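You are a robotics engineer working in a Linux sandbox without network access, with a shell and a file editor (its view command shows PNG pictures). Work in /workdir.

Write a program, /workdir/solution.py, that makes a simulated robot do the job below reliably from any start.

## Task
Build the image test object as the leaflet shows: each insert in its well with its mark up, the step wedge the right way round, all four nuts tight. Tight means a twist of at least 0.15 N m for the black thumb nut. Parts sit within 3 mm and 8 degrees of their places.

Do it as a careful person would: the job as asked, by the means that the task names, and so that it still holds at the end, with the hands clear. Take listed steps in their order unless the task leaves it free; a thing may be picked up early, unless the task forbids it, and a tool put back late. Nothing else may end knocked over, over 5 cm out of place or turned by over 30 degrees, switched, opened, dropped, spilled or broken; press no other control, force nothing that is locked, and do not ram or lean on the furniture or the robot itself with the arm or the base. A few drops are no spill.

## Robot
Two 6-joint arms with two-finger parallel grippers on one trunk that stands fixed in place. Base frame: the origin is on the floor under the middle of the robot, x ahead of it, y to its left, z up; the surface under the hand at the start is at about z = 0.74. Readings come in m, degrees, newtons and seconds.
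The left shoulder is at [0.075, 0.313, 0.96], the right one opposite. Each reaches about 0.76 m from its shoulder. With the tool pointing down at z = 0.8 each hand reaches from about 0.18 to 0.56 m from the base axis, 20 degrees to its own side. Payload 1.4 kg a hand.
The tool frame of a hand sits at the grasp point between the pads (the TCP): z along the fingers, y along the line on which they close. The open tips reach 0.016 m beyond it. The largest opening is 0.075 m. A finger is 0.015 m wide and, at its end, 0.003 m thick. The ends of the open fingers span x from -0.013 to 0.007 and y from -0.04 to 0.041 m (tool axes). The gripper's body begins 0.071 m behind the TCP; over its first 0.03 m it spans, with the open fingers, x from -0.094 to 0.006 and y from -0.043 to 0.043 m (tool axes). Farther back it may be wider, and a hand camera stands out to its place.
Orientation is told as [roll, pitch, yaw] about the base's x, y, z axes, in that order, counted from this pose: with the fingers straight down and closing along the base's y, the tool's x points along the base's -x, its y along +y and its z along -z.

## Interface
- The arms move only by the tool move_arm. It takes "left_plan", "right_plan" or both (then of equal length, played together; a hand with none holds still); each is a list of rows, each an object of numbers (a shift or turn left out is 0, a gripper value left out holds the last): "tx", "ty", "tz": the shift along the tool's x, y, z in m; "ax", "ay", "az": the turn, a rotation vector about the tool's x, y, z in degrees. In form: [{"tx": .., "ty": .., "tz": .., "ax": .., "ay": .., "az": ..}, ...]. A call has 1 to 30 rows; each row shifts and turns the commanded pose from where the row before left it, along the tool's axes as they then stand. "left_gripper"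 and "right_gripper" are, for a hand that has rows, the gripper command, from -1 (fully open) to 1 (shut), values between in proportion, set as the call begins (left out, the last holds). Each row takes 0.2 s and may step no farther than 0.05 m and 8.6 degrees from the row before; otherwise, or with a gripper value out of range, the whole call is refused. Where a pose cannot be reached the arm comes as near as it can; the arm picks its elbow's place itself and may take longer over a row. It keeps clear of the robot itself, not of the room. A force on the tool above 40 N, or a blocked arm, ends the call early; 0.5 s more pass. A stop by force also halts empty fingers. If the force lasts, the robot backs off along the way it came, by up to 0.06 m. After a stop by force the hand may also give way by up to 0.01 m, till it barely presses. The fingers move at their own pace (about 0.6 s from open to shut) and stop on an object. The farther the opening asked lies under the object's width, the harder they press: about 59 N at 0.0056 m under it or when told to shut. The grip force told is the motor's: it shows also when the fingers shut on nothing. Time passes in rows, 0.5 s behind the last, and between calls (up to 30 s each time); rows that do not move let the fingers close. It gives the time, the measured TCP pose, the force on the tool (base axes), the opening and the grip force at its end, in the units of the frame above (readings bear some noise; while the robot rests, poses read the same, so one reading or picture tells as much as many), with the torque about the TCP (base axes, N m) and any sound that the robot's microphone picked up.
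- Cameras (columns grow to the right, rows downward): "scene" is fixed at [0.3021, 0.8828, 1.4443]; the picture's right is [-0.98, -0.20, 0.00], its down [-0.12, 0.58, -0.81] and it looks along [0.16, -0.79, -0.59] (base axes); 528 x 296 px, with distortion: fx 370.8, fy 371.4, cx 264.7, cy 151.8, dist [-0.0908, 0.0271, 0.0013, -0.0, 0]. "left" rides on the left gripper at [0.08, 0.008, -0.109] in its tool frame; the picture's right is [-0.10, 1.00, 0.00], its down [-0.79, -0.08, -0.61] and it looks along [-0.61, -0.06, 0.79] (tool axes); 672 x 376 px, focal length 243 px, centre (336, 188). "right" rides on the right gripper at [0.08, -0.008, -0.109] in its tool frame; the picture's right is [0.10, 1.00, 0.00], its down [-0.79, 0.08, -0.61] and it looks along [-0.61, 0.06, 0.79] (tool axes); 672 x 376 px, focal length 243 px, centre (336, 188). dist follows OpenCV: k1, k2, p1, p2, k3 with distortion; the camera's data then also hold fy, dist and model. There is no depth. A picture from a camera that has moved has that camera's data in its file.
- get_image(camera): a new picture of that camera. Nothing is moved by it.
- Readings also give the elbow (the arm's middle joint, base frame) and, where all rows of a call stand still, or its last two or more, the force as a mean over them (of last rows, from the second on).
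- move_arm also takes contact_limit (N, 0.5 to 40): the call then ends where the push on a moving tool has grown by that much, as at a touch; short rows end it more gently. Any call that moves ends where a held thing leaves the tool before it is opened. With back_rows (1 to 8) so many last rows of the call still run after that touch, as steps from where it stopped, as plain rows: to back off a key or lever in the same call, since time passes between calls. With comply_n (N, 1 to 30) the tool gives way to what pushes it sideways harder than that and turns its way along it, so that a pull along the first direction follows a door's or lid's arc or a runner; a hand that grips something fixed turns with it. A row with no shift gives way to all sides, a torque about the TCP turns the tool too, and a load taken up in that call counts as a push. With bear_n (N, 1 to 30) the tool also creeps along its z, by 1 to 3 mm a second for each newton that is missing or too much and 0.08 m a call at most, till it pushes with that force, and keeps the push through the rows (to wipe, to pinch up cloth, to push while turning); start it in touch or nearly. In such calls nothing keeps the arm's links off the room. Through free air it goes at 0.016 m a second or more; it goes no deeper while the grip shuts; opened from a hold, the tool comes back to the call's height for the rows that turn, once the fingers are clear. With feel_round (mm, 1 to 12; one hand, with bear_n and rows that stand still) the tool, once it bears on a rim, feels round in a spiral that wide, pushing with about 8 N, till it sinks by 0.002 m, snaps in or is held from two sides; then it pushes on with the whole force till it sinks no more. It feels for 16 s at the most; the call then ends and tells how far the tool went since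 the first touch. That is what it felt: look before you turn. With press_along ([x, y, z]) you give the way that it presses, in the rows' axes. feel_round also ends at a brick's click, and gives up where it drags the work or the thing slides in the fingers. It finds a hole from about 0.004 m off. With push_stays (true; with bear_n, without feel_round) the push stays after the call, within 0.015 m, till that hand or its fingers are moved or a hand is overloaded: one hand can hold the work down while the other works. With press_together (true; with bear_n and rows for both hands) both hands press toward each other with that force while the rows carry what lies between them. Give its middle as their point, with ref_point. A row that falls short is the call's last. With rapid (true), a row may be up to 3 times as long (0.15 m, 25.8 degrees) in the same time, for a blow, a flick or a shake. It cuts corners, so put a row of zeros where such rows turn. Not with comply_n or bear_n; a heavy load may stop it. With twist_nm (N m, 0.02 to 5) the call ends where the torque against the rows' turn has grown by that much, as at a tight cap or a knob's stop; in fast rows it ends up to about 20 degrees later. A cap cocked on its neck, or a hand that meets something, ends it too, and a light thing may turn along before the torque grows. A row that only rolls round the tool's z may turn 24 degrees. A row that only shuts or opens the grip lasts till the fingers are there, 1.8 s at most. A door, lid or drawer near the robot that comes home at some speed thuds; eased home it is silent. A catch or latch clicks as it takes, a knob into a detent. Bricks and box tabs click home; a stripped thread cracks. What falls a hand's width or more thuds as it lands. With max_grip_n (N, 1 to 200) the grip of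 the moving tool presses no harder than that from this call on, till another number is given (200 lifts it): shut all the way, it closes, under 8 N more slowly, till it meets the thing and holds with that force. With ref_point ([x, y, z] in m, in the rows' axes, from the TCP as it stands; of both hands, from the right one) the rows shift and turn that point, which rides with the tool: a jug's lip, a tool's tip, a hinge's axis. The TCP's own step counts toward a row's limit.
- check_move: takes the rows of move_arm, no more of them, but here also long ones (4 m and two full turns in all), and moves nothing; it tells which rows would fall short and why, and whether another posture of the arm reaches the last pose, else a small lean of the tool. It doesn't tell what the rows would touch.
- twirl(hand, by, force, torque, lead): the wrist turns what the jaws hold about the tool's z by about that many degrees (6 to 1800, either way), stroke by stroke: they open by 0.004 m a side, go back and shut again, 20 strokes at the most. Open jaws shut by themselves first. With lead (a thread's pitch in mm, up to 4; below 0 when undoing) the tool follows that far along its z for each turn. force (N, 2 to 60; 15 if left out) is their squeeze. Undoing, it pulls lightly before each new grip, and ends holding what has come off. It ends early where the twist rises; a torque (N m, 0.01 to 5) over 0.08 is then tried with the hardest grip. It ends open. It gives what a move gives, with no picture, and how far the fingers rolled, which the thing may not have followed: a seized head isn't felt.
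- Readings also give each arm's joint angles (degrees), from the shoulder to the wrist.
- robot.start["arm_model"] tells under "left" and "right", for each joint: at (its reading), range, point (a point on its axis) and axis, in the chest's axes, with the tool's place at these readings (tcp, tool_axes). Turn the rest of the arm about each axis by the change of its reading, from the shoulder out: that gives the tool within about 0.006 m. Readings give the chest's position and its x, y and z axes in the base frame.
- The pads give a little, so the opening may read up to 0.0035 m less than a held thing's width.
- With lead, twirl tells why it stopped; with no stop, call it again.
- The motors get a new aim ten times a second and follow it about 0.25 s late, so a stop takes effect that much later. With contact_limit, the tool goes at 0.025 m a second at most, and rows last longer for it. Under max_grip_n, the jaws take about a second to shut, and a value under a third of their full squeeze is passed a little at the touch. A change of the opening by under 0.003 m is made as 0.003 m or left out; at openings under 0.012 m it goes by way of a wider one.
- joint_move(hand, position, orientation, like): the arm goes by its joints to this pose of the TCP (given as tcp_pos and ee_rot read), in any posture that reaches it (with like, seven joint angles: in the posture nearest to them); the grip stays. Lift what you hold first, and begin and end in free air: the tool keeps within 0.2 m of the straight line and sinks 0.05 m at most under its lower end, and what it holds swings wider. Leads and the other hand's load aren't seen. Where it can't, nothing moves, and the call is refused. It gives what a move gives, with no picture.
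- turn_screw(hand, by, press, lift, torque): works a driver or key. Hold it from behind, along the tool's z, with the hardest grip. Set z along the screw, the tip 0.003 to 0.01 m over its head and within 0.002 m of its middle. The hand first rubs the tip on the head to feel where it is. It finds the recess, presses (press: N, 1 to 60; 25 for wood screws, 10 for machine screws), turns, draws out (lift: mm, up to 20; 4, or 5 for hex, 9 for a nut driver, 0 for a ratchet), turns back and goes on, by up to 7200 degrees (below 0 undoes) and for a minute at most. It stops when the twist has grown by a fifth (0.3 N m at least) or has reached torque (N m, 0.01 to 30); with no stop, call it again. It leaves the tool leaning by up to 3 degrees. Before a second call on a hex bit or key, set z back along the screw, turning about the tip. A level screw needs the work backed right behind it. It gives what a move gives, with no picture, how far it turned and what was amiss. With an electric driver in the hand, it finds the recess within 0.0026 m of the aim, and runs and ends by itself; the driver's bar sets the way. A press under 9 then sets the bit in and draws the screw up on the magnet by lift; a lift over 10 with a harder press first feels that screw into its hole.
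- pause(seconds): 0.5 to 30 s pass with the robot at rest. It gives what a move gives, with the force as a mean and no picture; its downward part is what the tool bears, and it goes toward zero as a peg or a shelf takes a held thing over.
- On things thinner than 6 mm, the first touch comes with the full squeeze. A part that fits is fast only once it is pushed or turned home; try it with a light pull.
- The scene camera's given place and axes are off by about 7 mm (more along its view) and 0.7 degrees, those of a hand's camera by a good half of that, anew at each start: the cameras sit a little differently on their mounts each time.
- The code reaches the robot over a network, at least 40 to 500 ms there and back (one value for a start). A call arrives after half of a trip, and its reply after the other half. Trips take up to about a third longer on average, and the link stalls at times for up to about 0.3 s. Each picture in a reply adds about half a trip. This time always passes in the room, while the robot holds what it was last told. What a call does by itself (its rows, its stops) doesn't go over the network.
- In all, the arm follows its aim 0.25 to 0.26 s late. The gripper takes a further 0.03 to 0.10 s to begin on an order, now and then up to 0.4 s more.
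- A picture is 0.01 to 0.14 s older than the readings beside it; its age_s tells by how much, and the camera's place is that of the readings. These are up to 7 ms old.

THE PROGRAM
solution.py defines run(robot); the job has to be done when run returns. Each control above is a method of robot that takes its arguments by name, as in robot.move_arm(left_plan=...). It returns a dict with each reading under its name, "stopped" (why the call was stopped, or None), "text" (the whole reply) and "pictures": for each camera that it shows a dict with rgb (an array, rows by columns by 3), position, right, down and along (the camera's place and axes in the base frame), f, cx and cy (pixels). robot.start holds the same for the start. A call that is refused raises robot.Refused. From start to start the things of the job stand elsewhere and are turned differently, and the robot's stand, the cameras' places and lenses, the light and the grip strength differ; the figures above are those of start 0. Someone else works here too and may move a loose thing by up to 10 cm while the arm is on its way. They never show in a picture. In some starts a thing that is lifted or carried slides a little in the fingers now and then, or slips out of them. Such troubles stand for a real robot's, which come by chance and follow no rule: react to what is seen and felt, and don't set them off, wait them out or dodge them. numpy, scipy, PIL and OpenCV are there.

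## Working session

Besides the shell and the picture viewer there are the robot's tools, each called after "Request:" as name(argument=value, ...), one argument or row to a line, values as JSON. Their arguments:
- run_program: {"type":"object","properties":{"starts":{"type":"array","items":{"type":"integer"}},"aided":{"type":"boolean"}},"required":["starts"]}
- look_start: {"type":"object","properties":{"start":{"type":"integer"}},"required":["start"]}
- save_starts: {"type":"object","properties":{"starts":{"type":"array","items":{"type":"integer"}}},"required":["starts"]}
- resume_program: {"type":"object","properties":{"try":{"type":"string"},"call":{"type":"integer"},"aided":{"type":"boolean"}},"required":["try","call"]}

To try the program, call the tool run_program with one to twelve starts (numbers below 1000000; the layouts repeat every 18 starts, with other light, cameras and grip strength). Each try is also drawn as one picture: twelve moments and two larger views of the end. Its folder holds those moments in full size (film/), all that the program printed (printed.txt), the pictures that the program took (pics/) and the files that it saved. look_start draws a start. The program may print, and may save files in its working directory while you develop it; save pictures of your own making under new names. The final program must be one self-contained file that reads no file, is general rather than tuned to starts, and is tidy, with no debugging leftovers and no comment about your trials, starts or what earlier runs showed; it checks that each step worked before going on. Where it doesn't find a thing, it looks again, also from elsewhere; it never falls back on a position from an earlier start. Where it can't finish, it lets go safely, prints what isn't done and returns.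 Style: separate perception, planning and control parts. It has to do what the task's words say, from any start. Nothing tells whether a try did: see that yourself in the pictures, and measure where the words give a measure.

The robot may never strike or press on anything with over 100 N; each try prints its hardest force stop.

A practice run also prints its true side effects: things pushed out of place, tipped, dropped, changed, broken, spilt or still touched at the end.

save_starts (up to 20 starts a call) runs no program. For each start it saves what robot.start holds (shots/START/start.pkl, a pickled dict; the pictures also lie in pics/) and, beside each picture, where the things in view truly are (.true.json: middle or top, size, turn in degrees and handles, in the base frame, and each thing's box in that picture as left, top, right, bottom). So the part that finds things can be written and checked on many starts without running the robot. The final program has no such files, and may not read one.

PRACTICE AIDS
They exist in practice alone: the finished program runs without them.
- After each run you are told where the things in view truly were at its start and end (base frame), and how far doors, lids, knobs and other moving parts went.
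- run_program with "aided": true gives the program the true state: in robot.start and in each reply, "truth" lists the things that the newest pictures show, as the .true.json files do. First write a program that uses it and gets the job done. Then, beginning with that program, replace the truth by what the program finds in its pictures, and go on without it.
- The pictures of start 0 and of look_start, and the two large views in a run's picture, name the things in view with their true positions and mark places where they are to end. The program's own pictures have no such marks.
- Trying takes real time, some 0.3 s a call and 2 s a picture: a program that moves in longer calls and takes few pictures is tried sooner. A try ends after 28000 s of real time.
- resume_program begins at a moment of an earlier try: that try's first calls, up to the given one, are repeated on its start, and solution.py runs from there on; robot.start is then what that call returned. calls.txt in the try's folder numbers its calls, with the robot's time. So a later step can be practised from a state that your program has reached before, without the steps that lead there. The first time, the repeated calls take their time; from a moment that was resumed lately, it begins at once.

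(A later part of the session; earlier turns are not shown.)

```bash
cd /workdir && wc -l src/*.py && cat solution.py && cat tmp/cfg.json
```

```text
   191 src/a_geom.py
   207 src/b_edges.py
    87 src/c_plate.py
   370 src/d_parts.py
   217 src/e_bench.py
   137 src/f_model.py
   321 src/g_plan.py
   177 src/h_arm.py
   423 src/i_job.py
  2130 total
import sys, glob, json, traceback; sys.path[:0]=['/workdir','/workdir/src']
import devlog
from devlog import *
def run(robot):
    C=json.load(open('/workdir/tmp/cfg.json')); robot=Spy(robot); first=0
    if C.get('run'):
        first=C['ck']; job=restore(glob.glob('/workdir/runs/%s*/ck%02d.pkl'%(C['run'],first))[0],robot)
    else: job=Job(robot)
    JOB[0]=job
    try:
        if C.get('script'): exec(open('/workdir/tmp/'+C['script']+'.py').read(),dict(globals(),job=job,robot=robot)); return
        for k,step in list(enumerate(job.steps()))[first:C.get('stop',99)]:
            step(); checkpoint(job,k+1)
    except Exception as e:
        note(traceback.format_exc()); print('FAILED',repr(e))
    finally:
        if not C.get('stop') and not C.get('script'): job.withdraw(); final(job)
        save(start=robot.start)
{}
```

```bash
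cd /workdir && cat src/i_job.py
```

```text
from h_arm import *
# ----------------------------------------------------------------------------
# Control: the job
# ----------------------------------------------------------------------------

TOUR = [(75, 0.19, 0), (25, 0.15, 0), (10, 0.16, 35), (-25, 0.2, 0), (-75, 0.17, 0)]
SURVEY = [(0.3, 0.1, 0.27, 0), (0.3, 0.33, 0.25, 0), (0.48, 0.27, 0.22, 55), (0.6, 0.37, 0.2, 0),
          (0.6, 0.17, 0.2, 0), (0.48, 0.27, 0.22, -55)]
OVER_STUDS = STUD_HEIGHT + 0.008
CLEAR_HEIGHT = PLATE_TOP + 0.07
SEATED = 0.0025
NUT_GRIP, NUT_OPENING, TIGHT = 25, NUT.width + 0.016, 0.24


class Job:
    """Builds the test object. toured holds where the plate lay when each arm was last calibrated."""

    def __init__(self, robot):
        self.arms = {arm.model: arm for arm in (Arm(robot, "right"), Arm(robot, "left"))}
        self.bench, self.toured, self.done, self.active = Bench(), {}, [], None

    # Looking around

    def park(self, arm):
        if np.abs(arm.joints - PARK).max() > 5:
            arm.travel(PARK, self.bench.blocks())

    def use(self, arm):
        """Gets the other arm out of the way, and this one calibrated where the plate now lies."""
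        for other in self.arms.values():
            if other is not arm:
                self.park(other)
        self.active = arm
        if plate_shift(self.toured[arm], self.bench.plate) > 0.06:
            self.tour(arm)
        return arm

    def look_at(self, arm, target, height, swing, tilt=0):
        """A view of target; None if the arm cannot give one."""
        blocks = self.bench.blocks()
        joints = viewpoint(arm.model, blocks, target, height, swing, tilt)
        if joints is None:
            return None
        arm.travel(joints, blocks, None if arm.held else OPEN)
        return arm.find_held(arm.look()) if arm.held else arm.look()

    def tour(self, arm):
        """Calibrates an arm by views of the plate from several sides, and returns these.

        The other arm's tour tells where the plate lies, unless it has moved since.
        """
        bench, model = self.bench, arm.model
        anchor = next((plate for other, plate in self.toured.items()
                       if other is not arm and plate_shift(plate, bench.plate) < 0.06), None)
        for _ in range(3):
            sightings, views = [], []
            for swing, height, tilt in TOUR:
                view = self.look_at(arm, bench.plate[:3, 3], height, swing, tilt)
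                fit = view and bench.track_plate(view)
                if fit:
                    sightings.append((arm.joints, inverse(view.camera) @ fit.pose, fit.deviation))
                    bench.plate = model.calibrate(sightings, anchor)
                    views.append(view)
            if len(views) > 2 and model.misfit < 1.6:
                break
            anchor = None
        else:
            raise Setback(f"the {arm.hand} arm could not be calibrated")
        for view, (joints, _, _) in zip(views, sightings):
            view.camera = model.camera(joints)
        model.known += [(sighting, bench.plate) for sighting in sightings]
        self.toured[arm] = bench.plate
        return views

    def survey(self, arm):
        views = [self.look_at(arm, np.array([x, arm.model.side * y, TABLE]), height, swing)
                 for x, y, height, swing in SURVEY]
        return list(filter(None, views))

    def get_bearings(self):
        bench, views = self.bench, []
        for arm, other in itertools.permutations(self.arms.values()):
            self.park(other)
            self.active = arm
            for swing in (30, -10, 60):
                arm.travel(viewpoint(arm.model, bench.blocks(), WORK_CENTRE, 0.27, swing), bench.blocks())
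                if arm.tune_camera() and bench.track_plate(arm.look(), 0.2):
                    break
            else:
                raise Setback("the pink plate was not found")
            views += self.tour(arm) + self.survey(arm)
        for view in views:
            bench.ground.add(view)
        bench.ground.clear(bench.plate)
        bench.observe(views)
        for kind in KINDS:
            self.search(kind, next((part.pose[:3, 3] for part in bench.likeliest(kind)), WORK_CENTRE))

    def find_plate(self, arm):
        """Finds the plate from where the hand is, or else from elsewhere; tells whether it lies as it did."""
        bench, before, joints = self.bench, self.bench.plate, arm.joints
        if not bench.track_plate(arm.find_held(arm.look()) if arm.held else arm.look()):
            views = (self.look_at(arm, before[:3, 3], 0.22, swing) for swing in (0, 50, -50))
            if not any(view and bench.track_plate(view) for view in views):
                raise Setback("the pink plate was lost from sight")
            arm.travel(joints, bench.blocks())
        return plate_shift(before, bench.plate) < 0.012

    def approach(self, arm, goal, width=None):
        """Goes to the tool pose that goal gives over the plate, and follows the plate if it has moved."""
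        for _ in range(3):
            arm.travel(goal(), self.bench.blocks(), width)
            if self.find_plate(arm):
                return
        raise Setback("the pink plate does not lie still")

    # The plate

    def bring_plate(self):
        """Slides the plate to where the arms reach all its seats."""
        for _ in range(5):
            places = plate_route(self.bench, self.arms)
            choice = places and choose_haul(self.bench, self.arms, places)
            if not choice:
                return
            model, hold, plates = choice
            self.haul(self.use(self.arms[model]), hold, plates)

    def haul(self, arm, hold, plates):
        """Takes the plate by the web between two wells, bears some of its weight and slides it."""
        bench, opening, planned = self.bench, WEB.width + 0.017, self.bench.plate
        self.approach(arm, lambda: shifted(bench.plate @ hold, UP * (OVER_STUDS + WELL_DEPTH)), opening)
        arm.slide(shifted(bench.plate @ hold, UP * 0.016), free=True)
        if not self.find_plate(arm) or plate_shift(planned, bench.plate) > 0.02:
            raise Setback("the pink plate has moved")
        arm.slide(shifted(bench.plate @ hold, UP * 0.014), bench.plate @ hold, pace=0.005)
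        arm.close(40)
        if not arm.holds(WEB):
            raise Setback("the fingers missed the wells")
        start = bench.plate @ hold
        tools = [shifted(plate @ hold, UP * (bench.plate[2, 3] - PLATE_TOP)) for plate in plates]
        steps = np.diff([tool[:3, 3] for tool in [start] + tools], axis=0)
        pushes = 3.5 * UP + 2.5 * steps / np.maximum(np.linalg.norm(steps, axis=1, keepdims=True), 0.003)
        try:
            arm.trace(tools, push=pushes, relax=False)
        finally:
            arm.release(opening)
            bench.plate = levelled(arm.tool @ inverse(hold), PLATE_TOP)
            arm.slide(shifted(arm.tool, UP * 0.06), pace=0.02)
            self.find_plate(arm)

    # Taking and putting

    def plan(self, parts, seat):
        """The first of some parts that can be taken, and how: the arm, the opening, the grasp, and
        where to set the part down if it cannot go straight to its seat."""
        for room, part in itertools.product((TAKING, TAKING / 2), parts):
            choice = (choose_righting(self.bench, self.arms, part, room) if part.fallen
                      else choose_grasp(self.bench, self.arms, part, seat, room))
            if choice:
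                return part, self.arms[choice[0]], part.kind.width + room, *choice[1:]
        for part in parts:
            part.doubt()
        raise Setback(f"no {seat.kind.name} can be reached" if parts else f"no {seat.kind.name} was found")

    def take(self, seat):
        """Picks up a part for a seat. Returns the arm, and where to set the part down if it must be."""
        bench, kind = self.bench, seat.kind
        parts = sorted(bench.likeliest(kind), key=lambda part: apart(part.pose, bench.plate))
        for _ in range(4):
            part, arm, opening, grasp, spot = self.plan(parts, seat)
            planned, over = part.pose, UP * headroom(kind, part.pose, part.pose @ grasp)
            self.use(arm).travel(shifted(planned @ grasp, over + 0.012 * UP), bench.blocks(), opening)
            if not bench.confirm(arm.look(), part) and part.doubts < 2:
                part.doubt()
                raise Setback(f"the {kind.name} is not where it was")
            if apart(part.pose, planned) < 0.013 and np.linalg.norm(difference(part.pose, planned)[3:]) < 10:
                break
        else:
            raise Setback(f"the {kind.name} does not lie still")
        tool = part.pose @ grasp
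        arm.slide(shifted(tool, over + 0.008 * UP), tool, pace=0.008, free=True)
        if arm.tool[2, 3] > tool[2, 3] + 0.003:
            arm.slide(shifted(tool, -0.001 * UP), pace=0.003, width=kind.width + LEAVING)
        arm.close()
        if not arm.holds(kind):
            part.doubt()
            raise Setback(f"the fingers missed the {kind.name}")
        arm.held, arm.grip = part, inverse(arm.tool) @ part.pose
        arm.grip[1, 3] = -arm.grip[1, 2] * (kind.grip + 0.005 - kind.height / 2)
        bench.parts.remove(part)
        return arm, spot

    def let_go(self, arm):
        """Opens the fingers a little and lifts them clear of the part, which it returns."""
        part, kind, frame = arm.held, arm.held.kind, arm.tool @ arm.grip
        part.pose, part.views = kind.settled(frame), []
        arm.release(kind.width + LEAVING)
        arm.slide(shifted(arm.tool, UP * (headroom(kind, frame, arm.tool) + 0.018)), pace=0.015)
        return part

    def set_down(self, arm, spot):
        """Sets the held part on the table."""
        arm.travel(shifted(spot @ inverse(arm.grip), UP * 0.015), self.bench.blocks())
        arm.slide(shifted(spot @ inverse(arm.grip), -0.003 * UP), pace=0.006)
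        self.bench.parts.append(self.let_go(arm))

    def seated_tool(self, arm, seat):
        """The tool's pose with the held part home in a seat."""
        bench, kind = self.bench, seat.kind
        frame, choices = bench.plate @ seat.frame, spins(kind)
        if kind is NUT:
            yaw = stroke(arm.model, frame, bench.blocks())[1]
            choices = [yaw - bearing(inverse(arm.grip)[:3, 1]) + 90]
        spin = choose_spin(arm.model, kind, arm.grip, frame, bench.blocks(), choices)
        if spin is None:
            raise Setback(f"the {kind.name} cannot be put in as it is held")
        return lambda rise=0.0: shifted(spun(bench.plate @ seat.frame, spin) @ inverse(arm.grip), rise * UP)

    def put(self, arm, seat):
        """Lowers the held part into its seat."""
        kind, tool = seat.kind, self.seated_tool(arm, seat)
        high = OVER_STUDS - seat.frame[2, 3] + kind.height / 2
        for _ in range(3):
            self.approach(arm, lambda: tool(high))
            arm.slide(tool(seat.depth + 0.007), tool(seat.depth + 0.004), free=True)
            arm.press([tool(seat.depth + rise / 1000) for rise in (2.5, 1, -0.5, -1.5, -2, -2, -2, -2)],
                      np.array([0, 0, 0, 1, 4, 7, 10, 11]) / 1000)
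            if (self.screw if kind is NUT else self.sink)(arm, seat, tool):
                return
        raise Setback(f"the {kind.name} did not go in")

    def sink(self, arm, seat, tool):
        """Feels round where the part may bear on a rim, and takes it home once it is in; tells whether it is."""
        def rise():
            return arm.tool[2, 3] - tool()[2, 3]

        if rise() > seat.depth - 0.005 or seat.kind is WEDGE:
            arm.press([shifted(tool(rise()), 0.006 * share * heading(1440 * share))
                       for share in np.linspace(0, 1, 30)], 0.008)
        if rise() > seat.depth - 0.004:
            return False
        if rise() > 0.001:
            arm.slide(shifted(arm.tool, -UP * (rise() + 0.004)), pace=0.008)
        return rise() < 0.004 and apart(arm.tool, tool()) < 0.007

    def screw(self, arm, seat, tool):
        """Centres the nut on its stud and gives it a first turn; tells whether the thread holds it."""
        frame = self.bench.plate @ seat.frame
        _, first, last = stroke(arm.model, frame, self.bench.blocks())
        down = tool(arm.tool[2, 3] - tool()[2, 3])
        arm.press([shifted(down, 0.004 * math.sin(math.pi * share) * heading(1080 * share))
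                   for share in np.linspace(0, 1, 20)], 0.007)
        arm.press(rolls(down, frame, last - first), 0.007, rapid=True)
        before = arm.tool
        arm.slide(shifted(before, 0.012 * UP), pace=0.006)
        threaded = arm.tool[2, 3] - before[2, 3] < 0.0055
        if threaded:
            arm.slide(before)
        return threaded

    def inspect(self, arm, seat):
        """Makes sure that a seat's part is home, if need be by looking from elsewhere too.

        A part that is not there, or stands too high and is no nut, leaves the seat open again.
        """
        bench, lodgings = self.bench, []
        for swing in (None, 40, -40):
            view = arm.look() if swing is None else self.look_at(arm, (bench.plate @ seat.frame)[:3, 3], 0.15, swing)
            if view and bench.track_plate(view):
                lodgings.append(bench.lodging(view, seat))
                if lodgings[-1] is not None and lodgings[-1][2, 3] < SEATED:
                    return
        found = [Part(seat.kind, bench.plate @ seat.frame @ way, 1.0) for way in lodgings if way is not None]
        if lodgings and not (found and seat.kind is NUT):
            bench.filled.remove(seat)
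            bench.parts += found[-1:]
        raise Setback(f"the {seat.kind.name} is not home in its seat")

    # The nuts

    @contextlib.contextmanager
    def at_nut(self, arm, seat, share):
        """Has the open fingers around the nut on a stud, so far through a stroke, and lifts them off afterwards.

        Gives the tool's pose, the nut's frame and the angle of a stroke.
        """
        bench = self.bench
        _, first, last = stroke(arm.model, bench.plate @ seat.frame, bench.blocks())
        grasp = seat.frame @ grasp_pose(NUT, first + share * (last - first), 0)
        self.approach(arm, lambda: shifted(bench.plate @ grasp, 0.028 * UP), NUT_OPENING)
        arm.slide(shifted(bench.plate @ grasp, 0.024 * UP), bench.plate @ grasp, free=True)
        yield bench.plate @ grasp, bench.plate @ seat.frame, last - first
        arm.release(NUT_OPENING)
        arm.slide(shifted(arm.tool, 0.03 * UP), pace=0.015)

    def run_down(self, arm, seat):
        """Turns the nut on a stud in quick strokes till it resists."""
        with self.at_nut(arm, seat, 0) as (tool, frame, angle), contextlib.suppress(Setback):
            onward = rolls(tool, frame, angle)
            for _ in range(16):
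                arm.close(NUT_GRIP)
                if not arm.holds(NUT) or arm.twist(onward, 0.004, TIGHT, rapid=True):
                    break
                arm.trace([arm.tool] + rolls(onward[-1], frame, -angle), width=NUT_OPENING, rapid=True, relax=False)

    def pull_tight(self, arm, seat):
        """Turns the nut on a stud slowly, with the hardest grip, till it stands the twist."""
        with self.at_nut(arm, seat, 0.5) as (_, frame, _):
            arm.close(200)
            tight = arm.twist([rolls(arm.tool, frame, -0.75 * step)[-1] for step in range(1, 29)], 0.0, TIGHT)
            if not (tight and arm.holds(NUT)):
                raise Setback("the nut is not tight yet")

    def tighten(self, seat):
        """Tightens the nut on a stud, with the arm at work unless the other does it much more easily."""
        frame, blocks = self.bench.plate @ seat.frame, self.bench.blocks()
        arm = self.use(self.arms[min(self.arms, key=lambda model: stroke(model, frame, blocks)[0]
                                     - (model is self.active.model))])
        self.run_down(arm, seat)
        self.inspect(arm, seat)
        self.pull_tight(arm, seat)

    # Setbacks

    def search(self, kind, near):
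        """Looks for parts of a kind till none is missing: around a point, then all over the table."""
        bench, arms = self.bench, sorted(self.arms.values(), key=lambda arm: arm.model.distance(near))
        stops = [(arms[0], near * (1, 1, 0) + UP * TABLE, 0.19, swing) for swing in (0, 60, -60)]
        stops += [(arm, np.array([x, arm.model.side * y, TABLE]), height - 0.03, swing + 20)
                  for arm in arms for x, y, height, swing in SURVEY]
        for arm, target, height, swing in stops:
            if len(bench.likeliest(kind)) == bench.missing(kind):
                return
            view = self.look_at(self.use(arm), target, height, swing)
            if view:
                bench.track_plate(view)
                bench.observe([view], fallen=True)

    def free_hand(self, arm):
        """Sets down what the fingers still hold, and lifts them clear."""
        bench = self.bench
        if arm.held and arm.holds(arm.held.kind):
            kind = arm.held.kind
            frame = kind.settled(arm.tool @ arm.grip)
            hands = [(arm.model, 180 - lean_of(arm.tool))]
            for spot, spin in itertools.product(itertools.islice(free_spots(bench, kind, hands, [frame[:3, 3]]), 8),
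                                                (0, 45, -45, 90, -90)):
                goal = kind.resting(spun(spot, spin) @ pose(rotation=frame[:3, :3]), TABLE)
                if effort(arm.model, goal @ inverse(arm.grip), kind.width + LEAVING, bench.blocks()) < math.inf:
                    return self.set_down(arm, goal)
            raise Setback(f"there is no room to set the {kind.name} down")
        arm.release(np.clip(arm.width + LEAVING, 0.02, OPEN))
        if arm.tool[2, 3] < CLEAR_HEIGHT:
            arm.slide(shifted(arm.tool, UP * (CLEAR_HEIGHT - arm.tool[2, 3])))

    def recover(self, seat):
        """Frees the hand after a setback and looks for a part that is lost, first in its seat."""
        bench, arm, kind = self.bench, self.active, seat.kind
        tool = arm.tool
        self.free_hand(arm)
        if len(bench.likeliest(kind)) < bench.missing(kind) and apart(tool, bench.plate @ seat.frame) < 0.08:
            if seat not in bench.filled:
                bench.filled.append(seat)
                with contextlib.suppress(Setback):
                    self.inspect(arm, seat)
        self.search(kind, tool[:3, 3])

    # The steps

    def fill(self, seat):
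        """Brings a part into a seat, or else to where it can be taken for that."""
        if not self.bench.likeliest(seat.kind):
            self.search(seat.kind, WORK_CENTRE)
        if not self.bench.filled:
            self.bring_plate()
        arm, spot = self.take(seat)
        if spot is None:
            self.put(arm, seat)
            self.let_go(arm)
            self.bench.filled.append(seat)
        else:
            self.set_down(arm, spot)

    def complete(self, seat):
        """Works on a seat till it is done, and recovers from setbacks."""
        troubled = False
        for _ in range(16):
            try:
                if troubled:
                    self.recover(seat)
                troubled = False
                if seat not in self.bench.filled:
                    self.fill(seat)
                if seat in self.bench.filled:
                    self.tighten(seat) if seat.kind is NUT else self.inspect(self.active, seat)
                    return self.done.append(seat)
            except Setback as setback:
                print(f"Trying again: {setback}.")
                troubled = True
        raise Setback(f"the {seat.kind.name} could not be put in")

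    def withdraw(self):
        """Lets go safely and takes both hands away."""
        for step, arm in itertools.product((self.free_hand, self.park), self.arms.values()):
            with contextlib.suppress(Setback):
                step(arm)

    def steps(self):
        return [self.get_bearings] + [functools.partial(self.complete, seat) for seat in self.bench.seats]


def run(robot):
    job = Job(robot)
    try:
        for step in job.steps():
            step()
    except Setback as setback:
        print(f"Giving up: {setback}.")
    finally:
        job.withdraw()
    left = [seat.kind.name for seat in job.bench.seats if seat not in job.done]
    print(f"Not done: {', '.join(left)}." if left else "The test object is built and its nuts are tight.")
```

```bash
cd /workdir && cat src/h_arm.py src/g_plan.py
```

```text
from g_plan import *
# ----------------------------------------------------------------------------
# Control: one arm
# ----------------------------------------------------------------------------

PARK = np.array([-25.0, 15, 90, 70, 90, 0])
GRIP_FORCE = 30


class Setback(Exception):
    """A step did not work."""


class Arm:
    """Moves an arm along joint paths, making up for the friction and the softness of its joints.

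    lags holds how far each joint trails its command, going down and going up. held is the part
    in the fingers and grip its pose in the tool frame.
    """

    def __init__(self, robot, hand):
        self.robot, self.hand, self.model = robot, hand, ArmModel(robot.start, hand)
        self.lags = np.array([[-0.33, -0.7, -0.45, -0.35, -0.45, -0.42], [0.27, 0.7, 0.35, 0.4, 0.45, 0.42]])
        self.gains, self.held, self.grip = np.ones(3), None, None
        self.read(robot.start)
        self.anchor()

    def read(self, reply):
        """Takes the joints from a reply, refined by the tool pose, which is told more finely."""
        self.reply, self.width = reply, reply[self.hand + "_grip_width"]
        joints = np.array(reply[self.hand + "_joint angles"])[JOINTS]
        tool, jacobian = self.model.chain.jacobian(joints)
        weights = np.array([1000.0] * 3 + [1] * 3)
        system = np.vstack([jacobian * weights[:, None], np.eye(6)])
        wanted = np.r_[difference(read_pose(reply, self.hand), tool) * weights, np.zeros(6)]
        self.joints = joints + np.linalg.lstsq(system, wanted, rcond=None)[0]

    @property
    def tool(self):
        return self.model.tool(self.joints)

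    def anchor(self):
        """Sets the commanded pose to the present one, so that it is known exactly."""
        reply, hand = self.reply, self.hand
        self.command, self.adrift = read_pose(reply, hand), False
        with contextlib.suppress(self.robot.Refused):
            self.read(self.robot.joint_move(hand=hand, position=list(reply[hand + "_tcp_pos"]),
                                            orientation=list(reply[hand + "_ee_rot"]),
                                            like=list(reply[hand + "_joint angles"])))

    def commands(self, path, pushes, relax):
        """Joint commands that lead the path by friction and by the forces to be exerted.

        With relax they end where friction holds the joints from both sides. Also gives the way
        that each joint last went.
        """
        middle, band = self.lags.mean(0), np.diff(self.lags, axis=0)[0] / 2
        load = UP * (self.held.kind.weight if self.held else 0)
        commands, ways = [], np.zeros(6)
        for before, joints, push in zip([self.joints] + path, path, np.broadcast_to(pushes, (len(path), 3))):
            ways = np.where(np.abs(joints - before) > 0.01, np.sign(joints - before), ways)
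            commands.append(joints + middle + band * ways + self.model.lean(joints, push + load))
        return commands + [commands[-1], commands[-1] - band * ways] * relax, ways

    def rows(self, commands, scale):
        """The rows for joint commands, rounded as the robot rounds them, with the poses they give."""
        rows, reached = [], self.command
        for joints in commands:
            start, goal = reached, self.model.chain.forward(joints)
            whole = difference(goal, start)
            count = int(max(np.linalg.norm(whole[:3]) / 0.049, np.linalg.norm(whole[3:]) / 8.5) / scale) + 1
            for part in range(1, count + 1):
                step = inverse(reached) @ nudged(start, whole * part / count)
                shift, spin = np.round(step[:3, 3], 4), np.round(turn_of(step[:3, :3]), 2)
                reached = reached @ pose(shift, turn(spin))
                rows.append((dict(zip(("tx", "ty", "tz", "ax", "ay", "az"), np.r_[shift, spin].tolist())), reached))
        return rows

    def send(self, rows, width, **options):
        if width is not None:
            options[self.hand + "_gripper"] = float(np.clip(1 - 2 * width / OPEN, -1, 1))
        for first in range(0, len(rows), 30):
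            plan, poses = zip(*rows[first:first + 30])
            try:
                self.read(self.robot.move_arm(**{self.hand + "_plan": list(plan)}, **options))
            except self.robot.Refused as refusal:
                raise Setback(f"a move was refused ({refusal})") from refusal
            self.command = poses[-1]
            if self.reply["stopped"] or "out of reach" in self.reply["text"]:
                self.command, self.adrift = read_pose(self.reply, self.hand), True
                raise Setback((self.reply["stopped"] or "a pose is out of reach").split(";")[0])
        if self.held and not self.holds(self.held.kind):
            raise Setback(f"the {self.held.kind.name} has left the fingers")

    def play(self, path, width=None, push=0.0, relax=True, free=False, **options):
        """Follows a joint path. From a path through free air it learns the joints' lags."""
        commands, ways = self.commands(path, push, relax)
        self.send(self.rows(commands, 3 if options.get("rapid") else 1), width, **options)
        if free:
            self.lags += 0.5 * np.clip(path[-1] - self.joints, -0.4, 0.4) * [ways < 0, ways > 0]

    def slide(self, *tools, pace=0.01, **options):
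        """Goes straight from one tool pose to the next."""
        path = [self.joints]
        for tool in tools:
            path += line(self.model, path[-1], tool, pace) or self.out_of_reach()
        self.play(path[1:], **options)

    def trace(self, tools, **options):
        """Goes through tool poses, one to a row."""
        self.play(follow(self.model, self.joints, tools) or self.out_of_reach(), **options)

    def press(self, tools, depths, **options):
        """Goes through tool poses and bears straight down on each, as if to go so much deeper."""
        give = self.model.chain.jacobian(self.joints)[1][2] @ self.model.lean(self.joints, UP)
        self.trace(tools, push=np.outer(depths, -UP / give), relax=False, **options)

    def twist(self, tools, depth, torque, **options):
        """Presses through tool poses that turn what the fingers hold; tells whether that resisted with a torque."""
        try:
            self.press(tools, depth, twist_nm=torque, **options)
        except Setback as setback:
            if "torque grew" in str(setback):
                return True
            raise
        return False

    def travel(self, goal, blocks, width=None):
        """Goes over all blocks to some joint angles or to a tool pose."""
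        joints = goal if goal.ndim == 1 else self.model.solve(goal)
        if joints is None:
            self.out_of_reach()
        if self.adrift:
            self.anchor()
        points = hand_points(round(max(self.width, width or 0), 2))
        if self.held:
            points = np.vstack([points, apply(self.grip, self.held.kind.bulk)])
        self.play(route(self.model, self.joints, joints, points, blocks), width, free=True)

    def out_of_reach(self):
        raise Setback(f"the {self.hand} arm does not reach there")

    def holds(self, kind):
        return abs(self.width + 0.001 - kind.width) < 0.0035

    def close(self, force=GRIP_FORCE):
        self.send([({"tz": 0.0}, self.command)], 0.0, max_grip_n=force)

    def release(self, width):
        """Stops pressing on what the fingers hold, then opens them."""
        self.held = None
        self.play([self.joints], relax=False)
        self.send([({"tz": 0.0}, self.command)], width)

    def picture(self):
        return self.robot.get_image(camera=self.hand)["pictures"][self.hand]

    def look(self, picture=None):
        view = View(picture or self.picture(), self.model.camera(self.joints), self.gains)
        return view.without([apply(self.tool, solid) for solid in hand_solids(self.width)], 3)

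    def tune_camera(self):
        """Finds the camera's colour cast and its place on the hand; tells whether the fingers showed."""
        picture = self.picture()
        self.gains = self.gains * colour_gains(self.look(picture))
        return self.model.find_fingers([self.robot.start["pictures"][self.hand], picture], self.width)

    def find_held(self, view):
        """Corrects the grip by how the held part shows; returns the view without that part."""
        kind, guess = self.held.kind, self.tool @ self.grip
        axes = turn((0, 0, bearing(self.tool[:3, 1]) - 90))
        trials = [Sighting(view, kind, guess, [0.0007, 0.0005, 0.0025, 0.5, kind.sway, 3], axes=axes,
                           start=shifted(guess, axes @ (x, 0, z))) for x, z in box((0, 0.002, -0.002), (0, -0.003, -0.006))]
        best = max(trials, key=lambda trial: trial.score)
        if best.quality > 0.5:
            self.grip = inverse(self.tool) @ kind.turned_like(best.pose, guess)
        return view.without([] if kind is COVER else [apply(self.tool @ self.grip, kind.corners)], 2)
from f_model import *
# ----------------------------------------------------------------------------
# Planning: clearance, paths and viewpoints
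# ----------------------------------------------------------------------------

LOW_THINGS = (0, 0, 0, 1, 1, 0, TABLE + 0.035)


@functools.lru_cache(maxsize=None)
def hand_points(width):
    return np.vstack([filled(solid) for solid in hand_solids(width) + [CAMERA_BOX]])


def clearance(points, blocks, enough=0.03):
    """The least gap between points and blocks. Passing over a block counts 4 mm more."""
    low, high = points.min(0), points.max(0)
    size = (np.hypot(blocks[:, 3], blocks[:, 4]) + blocks[:, 5] + enough)[:, None]
    near = ((blocks[:, :2] > low[:2] - size) & (blocks[:, :2] < high[:2] + size)).all(1)
    least = enough
    for x, y, yaw, half_x, half_y, rounding, top in blocks[near & (blocks[:, 6] > low[2] - enough)]:
        lower = points[points[:, 2] < top + least]
        east, north, (cosine, sine, _) = lower[:, 0] - x, lower[:, 1] - y, heading(yaw)
        beside = np.hypot(np.maximum(np.abs(east * cosine + north * sine) - half_x, 0),
                          np.maximum(np.abs(north * cosine - east * sine) - half_y, 0)) - rounding
        least = np.maximum(beside, lower[:, 2] - top + 0.004).min(initial=least)
    return least


def eased(steps):
    """Shares of a way that is that many full steps long, slow at both ends."""
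    count = max(1, math.ceil(steps) + 1)
    sizes = np.minimum(1, np.minimum((np.arange(count) + 1) / 2, (count - np.arange(count) - 0.3) / 2))
    while steps / sizes.sum() > 1:
        sizes = np.insert(sizes, len(sizes) // 2, 1)
    return np.cumsum(sizes) / sizes.sum()


def follow(model, start, tools):
    """The joint path through some tool poses; None if one is out of reach."""
    path = [start]
    for tool in tools:
        path.append(model.solve(tool, path[-1], elbow=15.5, margin=0.5))
        if path[-1] is None:
            return None
    return path[1:]


def line(model, start, goal, pace=0.015):
    """A straight path from some joints to a tool pose, in steps of at most pace."""
    tool = model.tool(start)
    way = difference(goal, tool)
    steps = max(np.linalg.norm(way[:3]) / pace, np.linalg.norm(way[3:]) / 6)
    return follow(model, start, [nudged(tool, way * share) for share in eased(steps)])


def rolls(tool, frame, angle):
    """Tool poses that turn about a frame's z, in quick rows."""
    return [spun(frame, angle * share) @ inverse(frame) @ tool for share in eased(abs(angle) / 22)]


def sweep(model, start, goal):
    """A smooth joint path that does not sag below the line between its ends."""
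    tools = [model.tool(start + (goal - start) * share) for share in np.linspace(0, 1, 7)]
    steps = np.array([difference(after, before) for before, after in zip(tools, tools[1:])])
    length = np.maximum(np.linalg.norm(steps[:, :3], axis=1) / 0.036, np.linalg.norm(steps[:, 3:], axis=1) / 7)
    path = []
    for share in eased(6 * length.max()):
        joints = start + (goal - start) * share
        tool = model.tool(joints)
        sag = tools[0][2, 3] + share * (tools[-1][2, 3] - tools[0][2, 3]) - tool[2, 3]
        raised = model.solve(shifted(tool, sag * UP), joints) if sag > 0.002 else None
        path.append(joints if raised is None else raised)
    return path


def route(model, start, goal, points, blocks):
    """A path up, across and down that keeps some points of the tool frame well clear of the blocks."""
    first, last = model.tool(start), model.tool(goal)
    blocks, options = np.vstack([blocks, LOW_THINGS]), []
    for rise in (0, 0.015, 0.03, 0.045, 0.06, 0.08, 0.11):
        level = min(first[2, 3], last[2, 3]) + rise
        up, down = ([] if level < tool[2, 3] + 0.002 else line(model, joints, shifted(tool, (level - tool[2, 3]) * UP), 0.025)
                    for joints, tool in ((start, first), (goal, last)))
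        if up is None or down is None:
            break
        up, down = [start] + up, down[::-1] + [goal]
        across = sweep(model, up[-1], down[0])
        gap = min(clearance(apply(model.tool(joints), points), blocks) for joints in up[-1:] + across)
        options.append((gap - 0.05 * rise, up[1:] + across + down[1:]))
        if gap > 0.018:
            break
    return max(options, key=lambda option: option[0])[1]


def viewpoint(model, blocks, target, height, swing, least_tilt=0):
    """Joints from which the camera, that high above target, sees it clear of the fingers."""
    for rise, tilt in itertools.product((0, 0.03, 0.06), range(least_tilt, 45, 5)):
        tool = tool_pose((0, 0, 0), model.azimuth(target) + model.side * swing, tilt)
        ray = tool[:3, :3] @ (-0.3, 0, 0.95)
        tool = shifted(tool, target - ray * (height + rise) / -ray[2] - tool[:3, :3] @ model.mount[:3, 3])
        joints = model.solve(tool, elbow=32)
        if joints is not None and clearance(apply(tool, hand_points(OPEN)), blocks) > 0.025:
            return joints
    return None


# ----------------------------------------------------------------------------
# Planning: how to take a part and where to put it
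# ----------------------------------------------------------------------------

YAWS, TILTS = np.arange(0, 360, 18), np.arange(0, 50, 10)
TAKING, LEAVING = 0.018, 0.007
FINGER_TIPS = box((-0.005, 0.006), (0,), (0.016,))
TIP_FROM, TIP_TO = -28, 42
RELAY_EFFORT, DETOUR_EFFORT = 4.0, 25.0


def grasp_pose(kind, yaw, tilt):
    """The tool's pose in the frame of a standing part."""
    tool = tool_pose((0, 0, 0), yaw, tilt)
    pad, tips = apply(tool, (0, 0, 0.011)), apply(tool, FINGER_TIPS)
    return shifted(tool, (-pad[0], -pad[1], kind.grip - kind.height / 2 - tips[:, 2].min()))


def headroom(kind, frame, tool):
    """How far the tool must rise for its finger tips to be level with the top of a part."""
    return apply(frame, kind.corners)[:, 2].max() - apply(tool, FINGER_TIPS)[:, 2].min()


def effort(model, tool, width, blocks):
    """How awkward a tool pose is, by a straight elbow, a wrist near its end and things close by."""
    joints = model.solve(tool, elbow=24, margin=3) if model.distance(tool[:3, 3]) < 0.7 else None
    if joints is None:
        return math.inf
    points = apply(tool, hand_points(round(width, 3)))
    gap = min(clearance(points, blocks, 0.008), clearance(points, np.array([PLATFORM]), 0.04) - 0.019)
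    if gap < 0.001:
        return math.inf
    elbow = joints[2] + min(0, model.bend(joints)[2])
    return (max(0, 52 - elbow) / 14) ** 2 + (joints[5] / 110) ** 4 + ((0.008 - gap) / 0.004) ** 2


def efforts(model, kind, frame, room, blocks, wanted):
    """The efforts of holding a part at frame, by tilt and by yaw, for the wanted yaws."""
    table = np.full((len(TILTS), len(YAWS)), math.inf)
    for row, column in itertools.product(range(len(TILTS)), np.flatnonzero(wanted)):
        tool = frame @ grasp_pose(kind, YAWS[column], TILTS[row])
        table[row, column] = effort(model, tool, kind.width + room, blocks) + (TILTS[row] / 28) ** 2
    return table


def spins(kind):
    return range(0, 360, kind.symmetry or YAWS[1])


def stroke(model, frame, blocks):
    """The effort of turning a nut at frame clockwise, and the hand's first and last yaw in that frame."""
    yaws = model.azimuth(frame[:3, 3]) - yaw_of(frame) + np.arange(108, -109, -12)
    gains = [1 - effort(model, frame @ grasp_pose(NUT, yaw, 0), NUT.width + 0.01, blocks) / 6 for yaw in yaws]
    gain, first, last = max((sum(gains[first:last + 1]), first, last)
                            for first, last in itertools.combinations(range(len(yaws)), 2))
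    return 8 * (1 - gain / len(yaws)) if gain > 3 else math.inf, yaws[first], yaws[last]


def seat_efforts(model, bench, seat):
    """The efforts of seating a part, by the tilt and the yaw with which it was taken."""
    kind, frame, blocks = seat.kind, levelled(bench.plate, PLATE_TOP) @ seat.frame, bench.blocks()
    if kind is NUT:
        return np.where(TILTS == 0, stroke(model, frame, blocks)[0], math.inf)[:, None] + np.zeros(len(YAWS))
    table = 1.5 * efforts(model, kind, frame, LEAVING, blocks, kind.takes(YAWS))
    return np.min([np.roll(table, -spin // YAWS[1], 1) for spin in spins(kind)], 0)


def free_spots(bench, kind, hands, near, but=None):
    """Bare spots of the table, well apart: first those near some points and handy for (arm, tilt) pairs."""
    spots = bench.ground.grid[::4, ::4].reshape(-1, 3)
    spots = spots[(bench.ground.room(spots) > kind.span + 0.018) & (spots[:, 0] > 0.25)]
    costs = sum(np.linalg.norm(spots - point, axis=1) for point in near) / 0.1
    for model, tilt in hands:
        costs += (np.maximum(0, np.abs(model.distance(spots) - 0.35 - 0.004 * tilt) - 0.06) / 0.03) ** 2
        costs += (np.maximum(0, 0.29 + 0.002 * tilt - spots[:, 0]) / 0.03) ** 2
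    blocks, given = bench.blocks(but)[2:], []
    for spot in spots[np.argsort(costs)]:
        if (all(np.linalg.norm(spot - other) > 0.05 for other in given)
                and clearance(spot[None] - 0.1 * UP, blocks, 0.2) > kind.span + 0.03):
            given.append(spot)
            yield pose(spot + UP * kind.height / 2)


def choose_grasp(bench, models, part, seat, room):
    """The arm and the grasp with which to take a part, and the pose at which to set it down and
    take it anew, if it does not go straight to its seat. None if there is no way."""
    kind, blocks = part.kind, bench.blocks(part)
    takes = {model: efforts(model, kind, part.pose, room, blocks, kind.takes(YAWS)) for model in models}
    leaves = {model: seat_efforts(model, bench, seat) for model in models}
    options = [(takes[model] + leaves[model], model, None) for model in models]
    for giver, taker in itertools.product(models, repeat=2):
        least = takes[giver].min() + min(leaves[taker].min(), DETOUR_EFFORT) + RELAY_EFFORT
        hands = [(model, TILTS[table.min(1).argmin()]) for model, table in ((giver, takes[giver]), (taker, leaves[taker]))]
        for spot in itertools.islice(free_spots(bench, kind, hands, (part.pose[:3, 3], bench.plate[:3, 3]), part), 5):
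            if least + 1 >= min(option[0].min() for option in options):
                break
            tables = {model: efforts(model, kind, spot, TAKING, blocks, YAWS >= 0) for model in {giver, taker}}
            for shift, yaw in enumerate(YAWS):
                there = {model: np.roll(table, -shift, 1) for model, table in tables.items()}
                onward = min((there[taker] + leaves[taker]).min(), DETOUR_EFFORT) + RELAY_EFFORT
                options.append((takes[giver] + there[giver] + onward, giver, spun(spot, yaw)))
    table, model, spot = min(options, key=lambda option: option[0].min())
    row, column = np.unravel_index(table.argmin(), table.shape)
    return (model, grasp_pose(kind, YAWS[column], TILTS[row]), spot) if table.min() < math.inf else None


def fallen_grasps(kind, frame, tilts, either_way):
    """Tool poses that take a fallen part, with its top end ahead of the camera unless either way will do."""
    height = np.ptp(apply(frame, kind.corners)[:, 2])
    body = Kind(kind.name, kind.width, height, max(0.003, height / 2 - 0.007))
    yaws = YAWS if lean_of(frame) > 135 else [bearing(frame[:3, 2]), bearing(-frame[:3, 2])][:1 + either_way]
    return [flat_pose(*frame[:3, 3], yaw) @ grasp_pose(body, 0, tilt) for yaw in yaws for tilt in tilts]


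def choose_righting(bench, models, part, room):
    """As choose_grasp, for a fallen part: the hand tips it by nearly a quarter turn toward upright,
    or else lays it where it can do so next."""
    kind, blocks, options = part.kind, bench.blocks(part), []

    def easiest(model, frame, tilts, either_way, room):
        tools = fallen_grasps(kind, frame, tilts, either_way)
        return sorted(((effort(model, tool, kind.width + room, blocks), inverse(frame) @ tool) for tool in tools),
                      key=lambda option: option[0])[:4]

    for model in models:
        tippings = easiest(model, part.pose, [TIP_FROM], kind.reversible, room)
        shiftings = easiest(model, part.pose, TILTS, True, room)
        spots = itertools.islice(free_spots(bench, kind, [(model, -10)], [part.pose[:3, 3]], part), 8)
        for spot, swing in itertools.product(spots, range(-60, 61, 30)):
            yaw = model.azimuth(spot[:3, 3]) + swing
            lying = lying_pose(spot[:3, 3], yaw) if lean_of(part.pose) < 135 else overturned(spun(spot, yaw))
            lying, tipped = kind.resting(lying, TABLE), tool_pose(spot[:3, 3], yaw, TIP_TO)
            later = easiest(model, lying, [TIP_FROM], False, TAKING)[0][0] + DETOUR_EFFORT
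            moves = [(cost, grasp, kind.resting(tipped @ pose(rotation=grasp[:3, :3].T), TABLE))
                     for cost, grasp in tippings]
            moves += [(cost + later, grasp, lying) for cost, grasp in shiftings]
            options += [(cost + effort(model, goal @ grasp, kind.width + LEAVING, blocks), model, grasp, goal)
                        for cost, grasp, goal in moves if cost < math.inf]
    best = min(options, key=lambda option: option[0], default=[math.inf])
    return best[1:] if best[0] < math.inf else None


def choose_spin(model, kind, grip, frame, blocks, choices):
    """The turn about its axis with which a held part is put at frame most easily; None if none will do."""
    costs = [effort(model, spun(frame, spin) @ inverse(grip), kind.width + LEAVING, blocks) for spin in choices]
    return choices[np.argmin(costs)] if min(costs) < math.inf else None


# ----------------------------------------------------------------------------
# Planning: bringing the plate within reach
# ----------------------------------------------------------------------------

WEB = Kind("web between two wells", 0.015, WELL_DEPTH, 0.0025)
WEBS = [flat_pose(x, y, -WELL_DEPTH / 2, yaw)
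        for x, y, yaw in ((0.003, 0, 90), (-0.016, 0.019, 0), (-0.016, -0.019, 0))]
PLATE_RIM = np.vstack([rectangle_edges((0, 0, 0), *PLATE_HALF, ANY, 0.016)[:, :2], PLATE_CORNERS[:, :2]])


def carried(places, points):
    """Points of the plate's frame for rows of x, y and yaw."""
    turned = np.exp(1j * np.radians(places[..., 2:])) * (points @ (1, 1j))
    return np.stack([turned.real, turned.imag], -1) + places[..., None, :2]


def place_efforts(bench, models, places):
    """How awkward the open seats are with the plate at each of these places."""
    total = np.zeros(len(places))
    for seat in bench.open_seats():
        points = carried(places, seat.frame[None, :2, 3])[:, 0]
        sources = np.array([part.pose[:3, 3] for part in bench.likeliest(seat.kind)] or [WORK_CENTRE])
        supplier = min(models, key=lambda model: model.distance(sources).mean())
        handy, scale = (0.42, 0.018) if seat.kind is NUT else (0.47, 0.04)
        total += np.min([(np.maximum(0, model.distance(points) - handy) / scale) ** 2
                         + RELAY_EFFORT * (model is not supplier) for model in models], 0)
        total += (np.maximum(0, 0.275 - points[:, 0]) / 0.018) ** 2
    return total


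def plate_route(bench, models):
    """Places (x, y, yaw) over which to slide the plate: out to a free spot, round, and to its goal."""
    start = np.r_[bench.plate[:2, 3], yaw_of(bench.plate)]
    xs, ys = np.arange(0.28, 0.5, 0.01), np.arange(-0.16, 0.17, 0.01)
    goals = box(xs, ys, start[2] + np.arange(-100, 101, 10))
    gaps = bench.ground.room(carried(goals, PLATE_RIM)).min(1)
    costs = (place_efforts(bench, models, goals) + np.abs(goals[:, 2] - start[2]) / 90
             + (np.maximum(0, 0.016 - gaps) / 0.004) ** 2)
    if place_efforts(bench, models, start[None])[0] < costs.min() + 3:
        return []
    options = []
    for index in np.argsort(costs)[:200:5]:
        turning = box(xs, ys)
        corners = [np.broadcast_to(start, (len(turning), 3)), np.insert(turning, 2, start[2], 1),
                   np.insert(turning, 2, goals[index, 2], 1), np.broadcast_to(goals[index], (len(turning), 3))]
        ways = np.hstack([np.linspace(first, last, 12, axis=1) for first, last in zip(corners, corners[1:])])
        gaps = bench.ground.room(carried(ways, PLATE_RIM)).min(2)
        totals = (costs[index] + ((np.maximum(0, 0.016 - gaps) / 0.005) ** 2).mean(1) * 4
                  + np.linalg.norm(np.diff(ways[..., :2], axis=1), axis=2).sum(1) / 0.1)
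        options.append((totals.min(), [corner[totals.argmin()] for corner in corners]))
    corners = min(options, key=lambda option: option[0])[1]
    return [first + (last - first) * share for first, last in zip(corners, corners[1:]) if np.any(first != last)
            for share in eased(np.linalg.norm((last - first) / (0.012, 0.012, 5)))]


def choose_haul(bench, models, places):
    """The arm and the hold (in the plate's frame) that slide the plate over the most of these places."""
    plates = [levelled(bench.plate, PLATE_TOP)] + [flat_pose(x, y, PLATE_TOP, yaw) for x, y, yaw in places]
    blocks, options = bench.blocks(bench.plate), []
    for model, web, yaw, tilt in itertools.product(models, WEBS, (0, 180), (0, 10, 20, 27)):
        hold = web @ grasp_pose(WEB, yaw, tilt)
        costs = list(itertools.takewhile(math.isfinite, (effort(model, plate @ hold, WEB.width + 0.005, blocks)
                                                         for plate in plates)))
        if len(costs) > 1:
            cost = costs[0] + (tilt / 15) ** 2 + 100 * np.linalg.norm(web[:2, 3]) + 20 * (1 - len(costs) / len(plates))
            options.append((cost, model, hold, plates[1:len(costs)]))
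    return min(options, key=lambda option: option[0])[1:] if options else None
```

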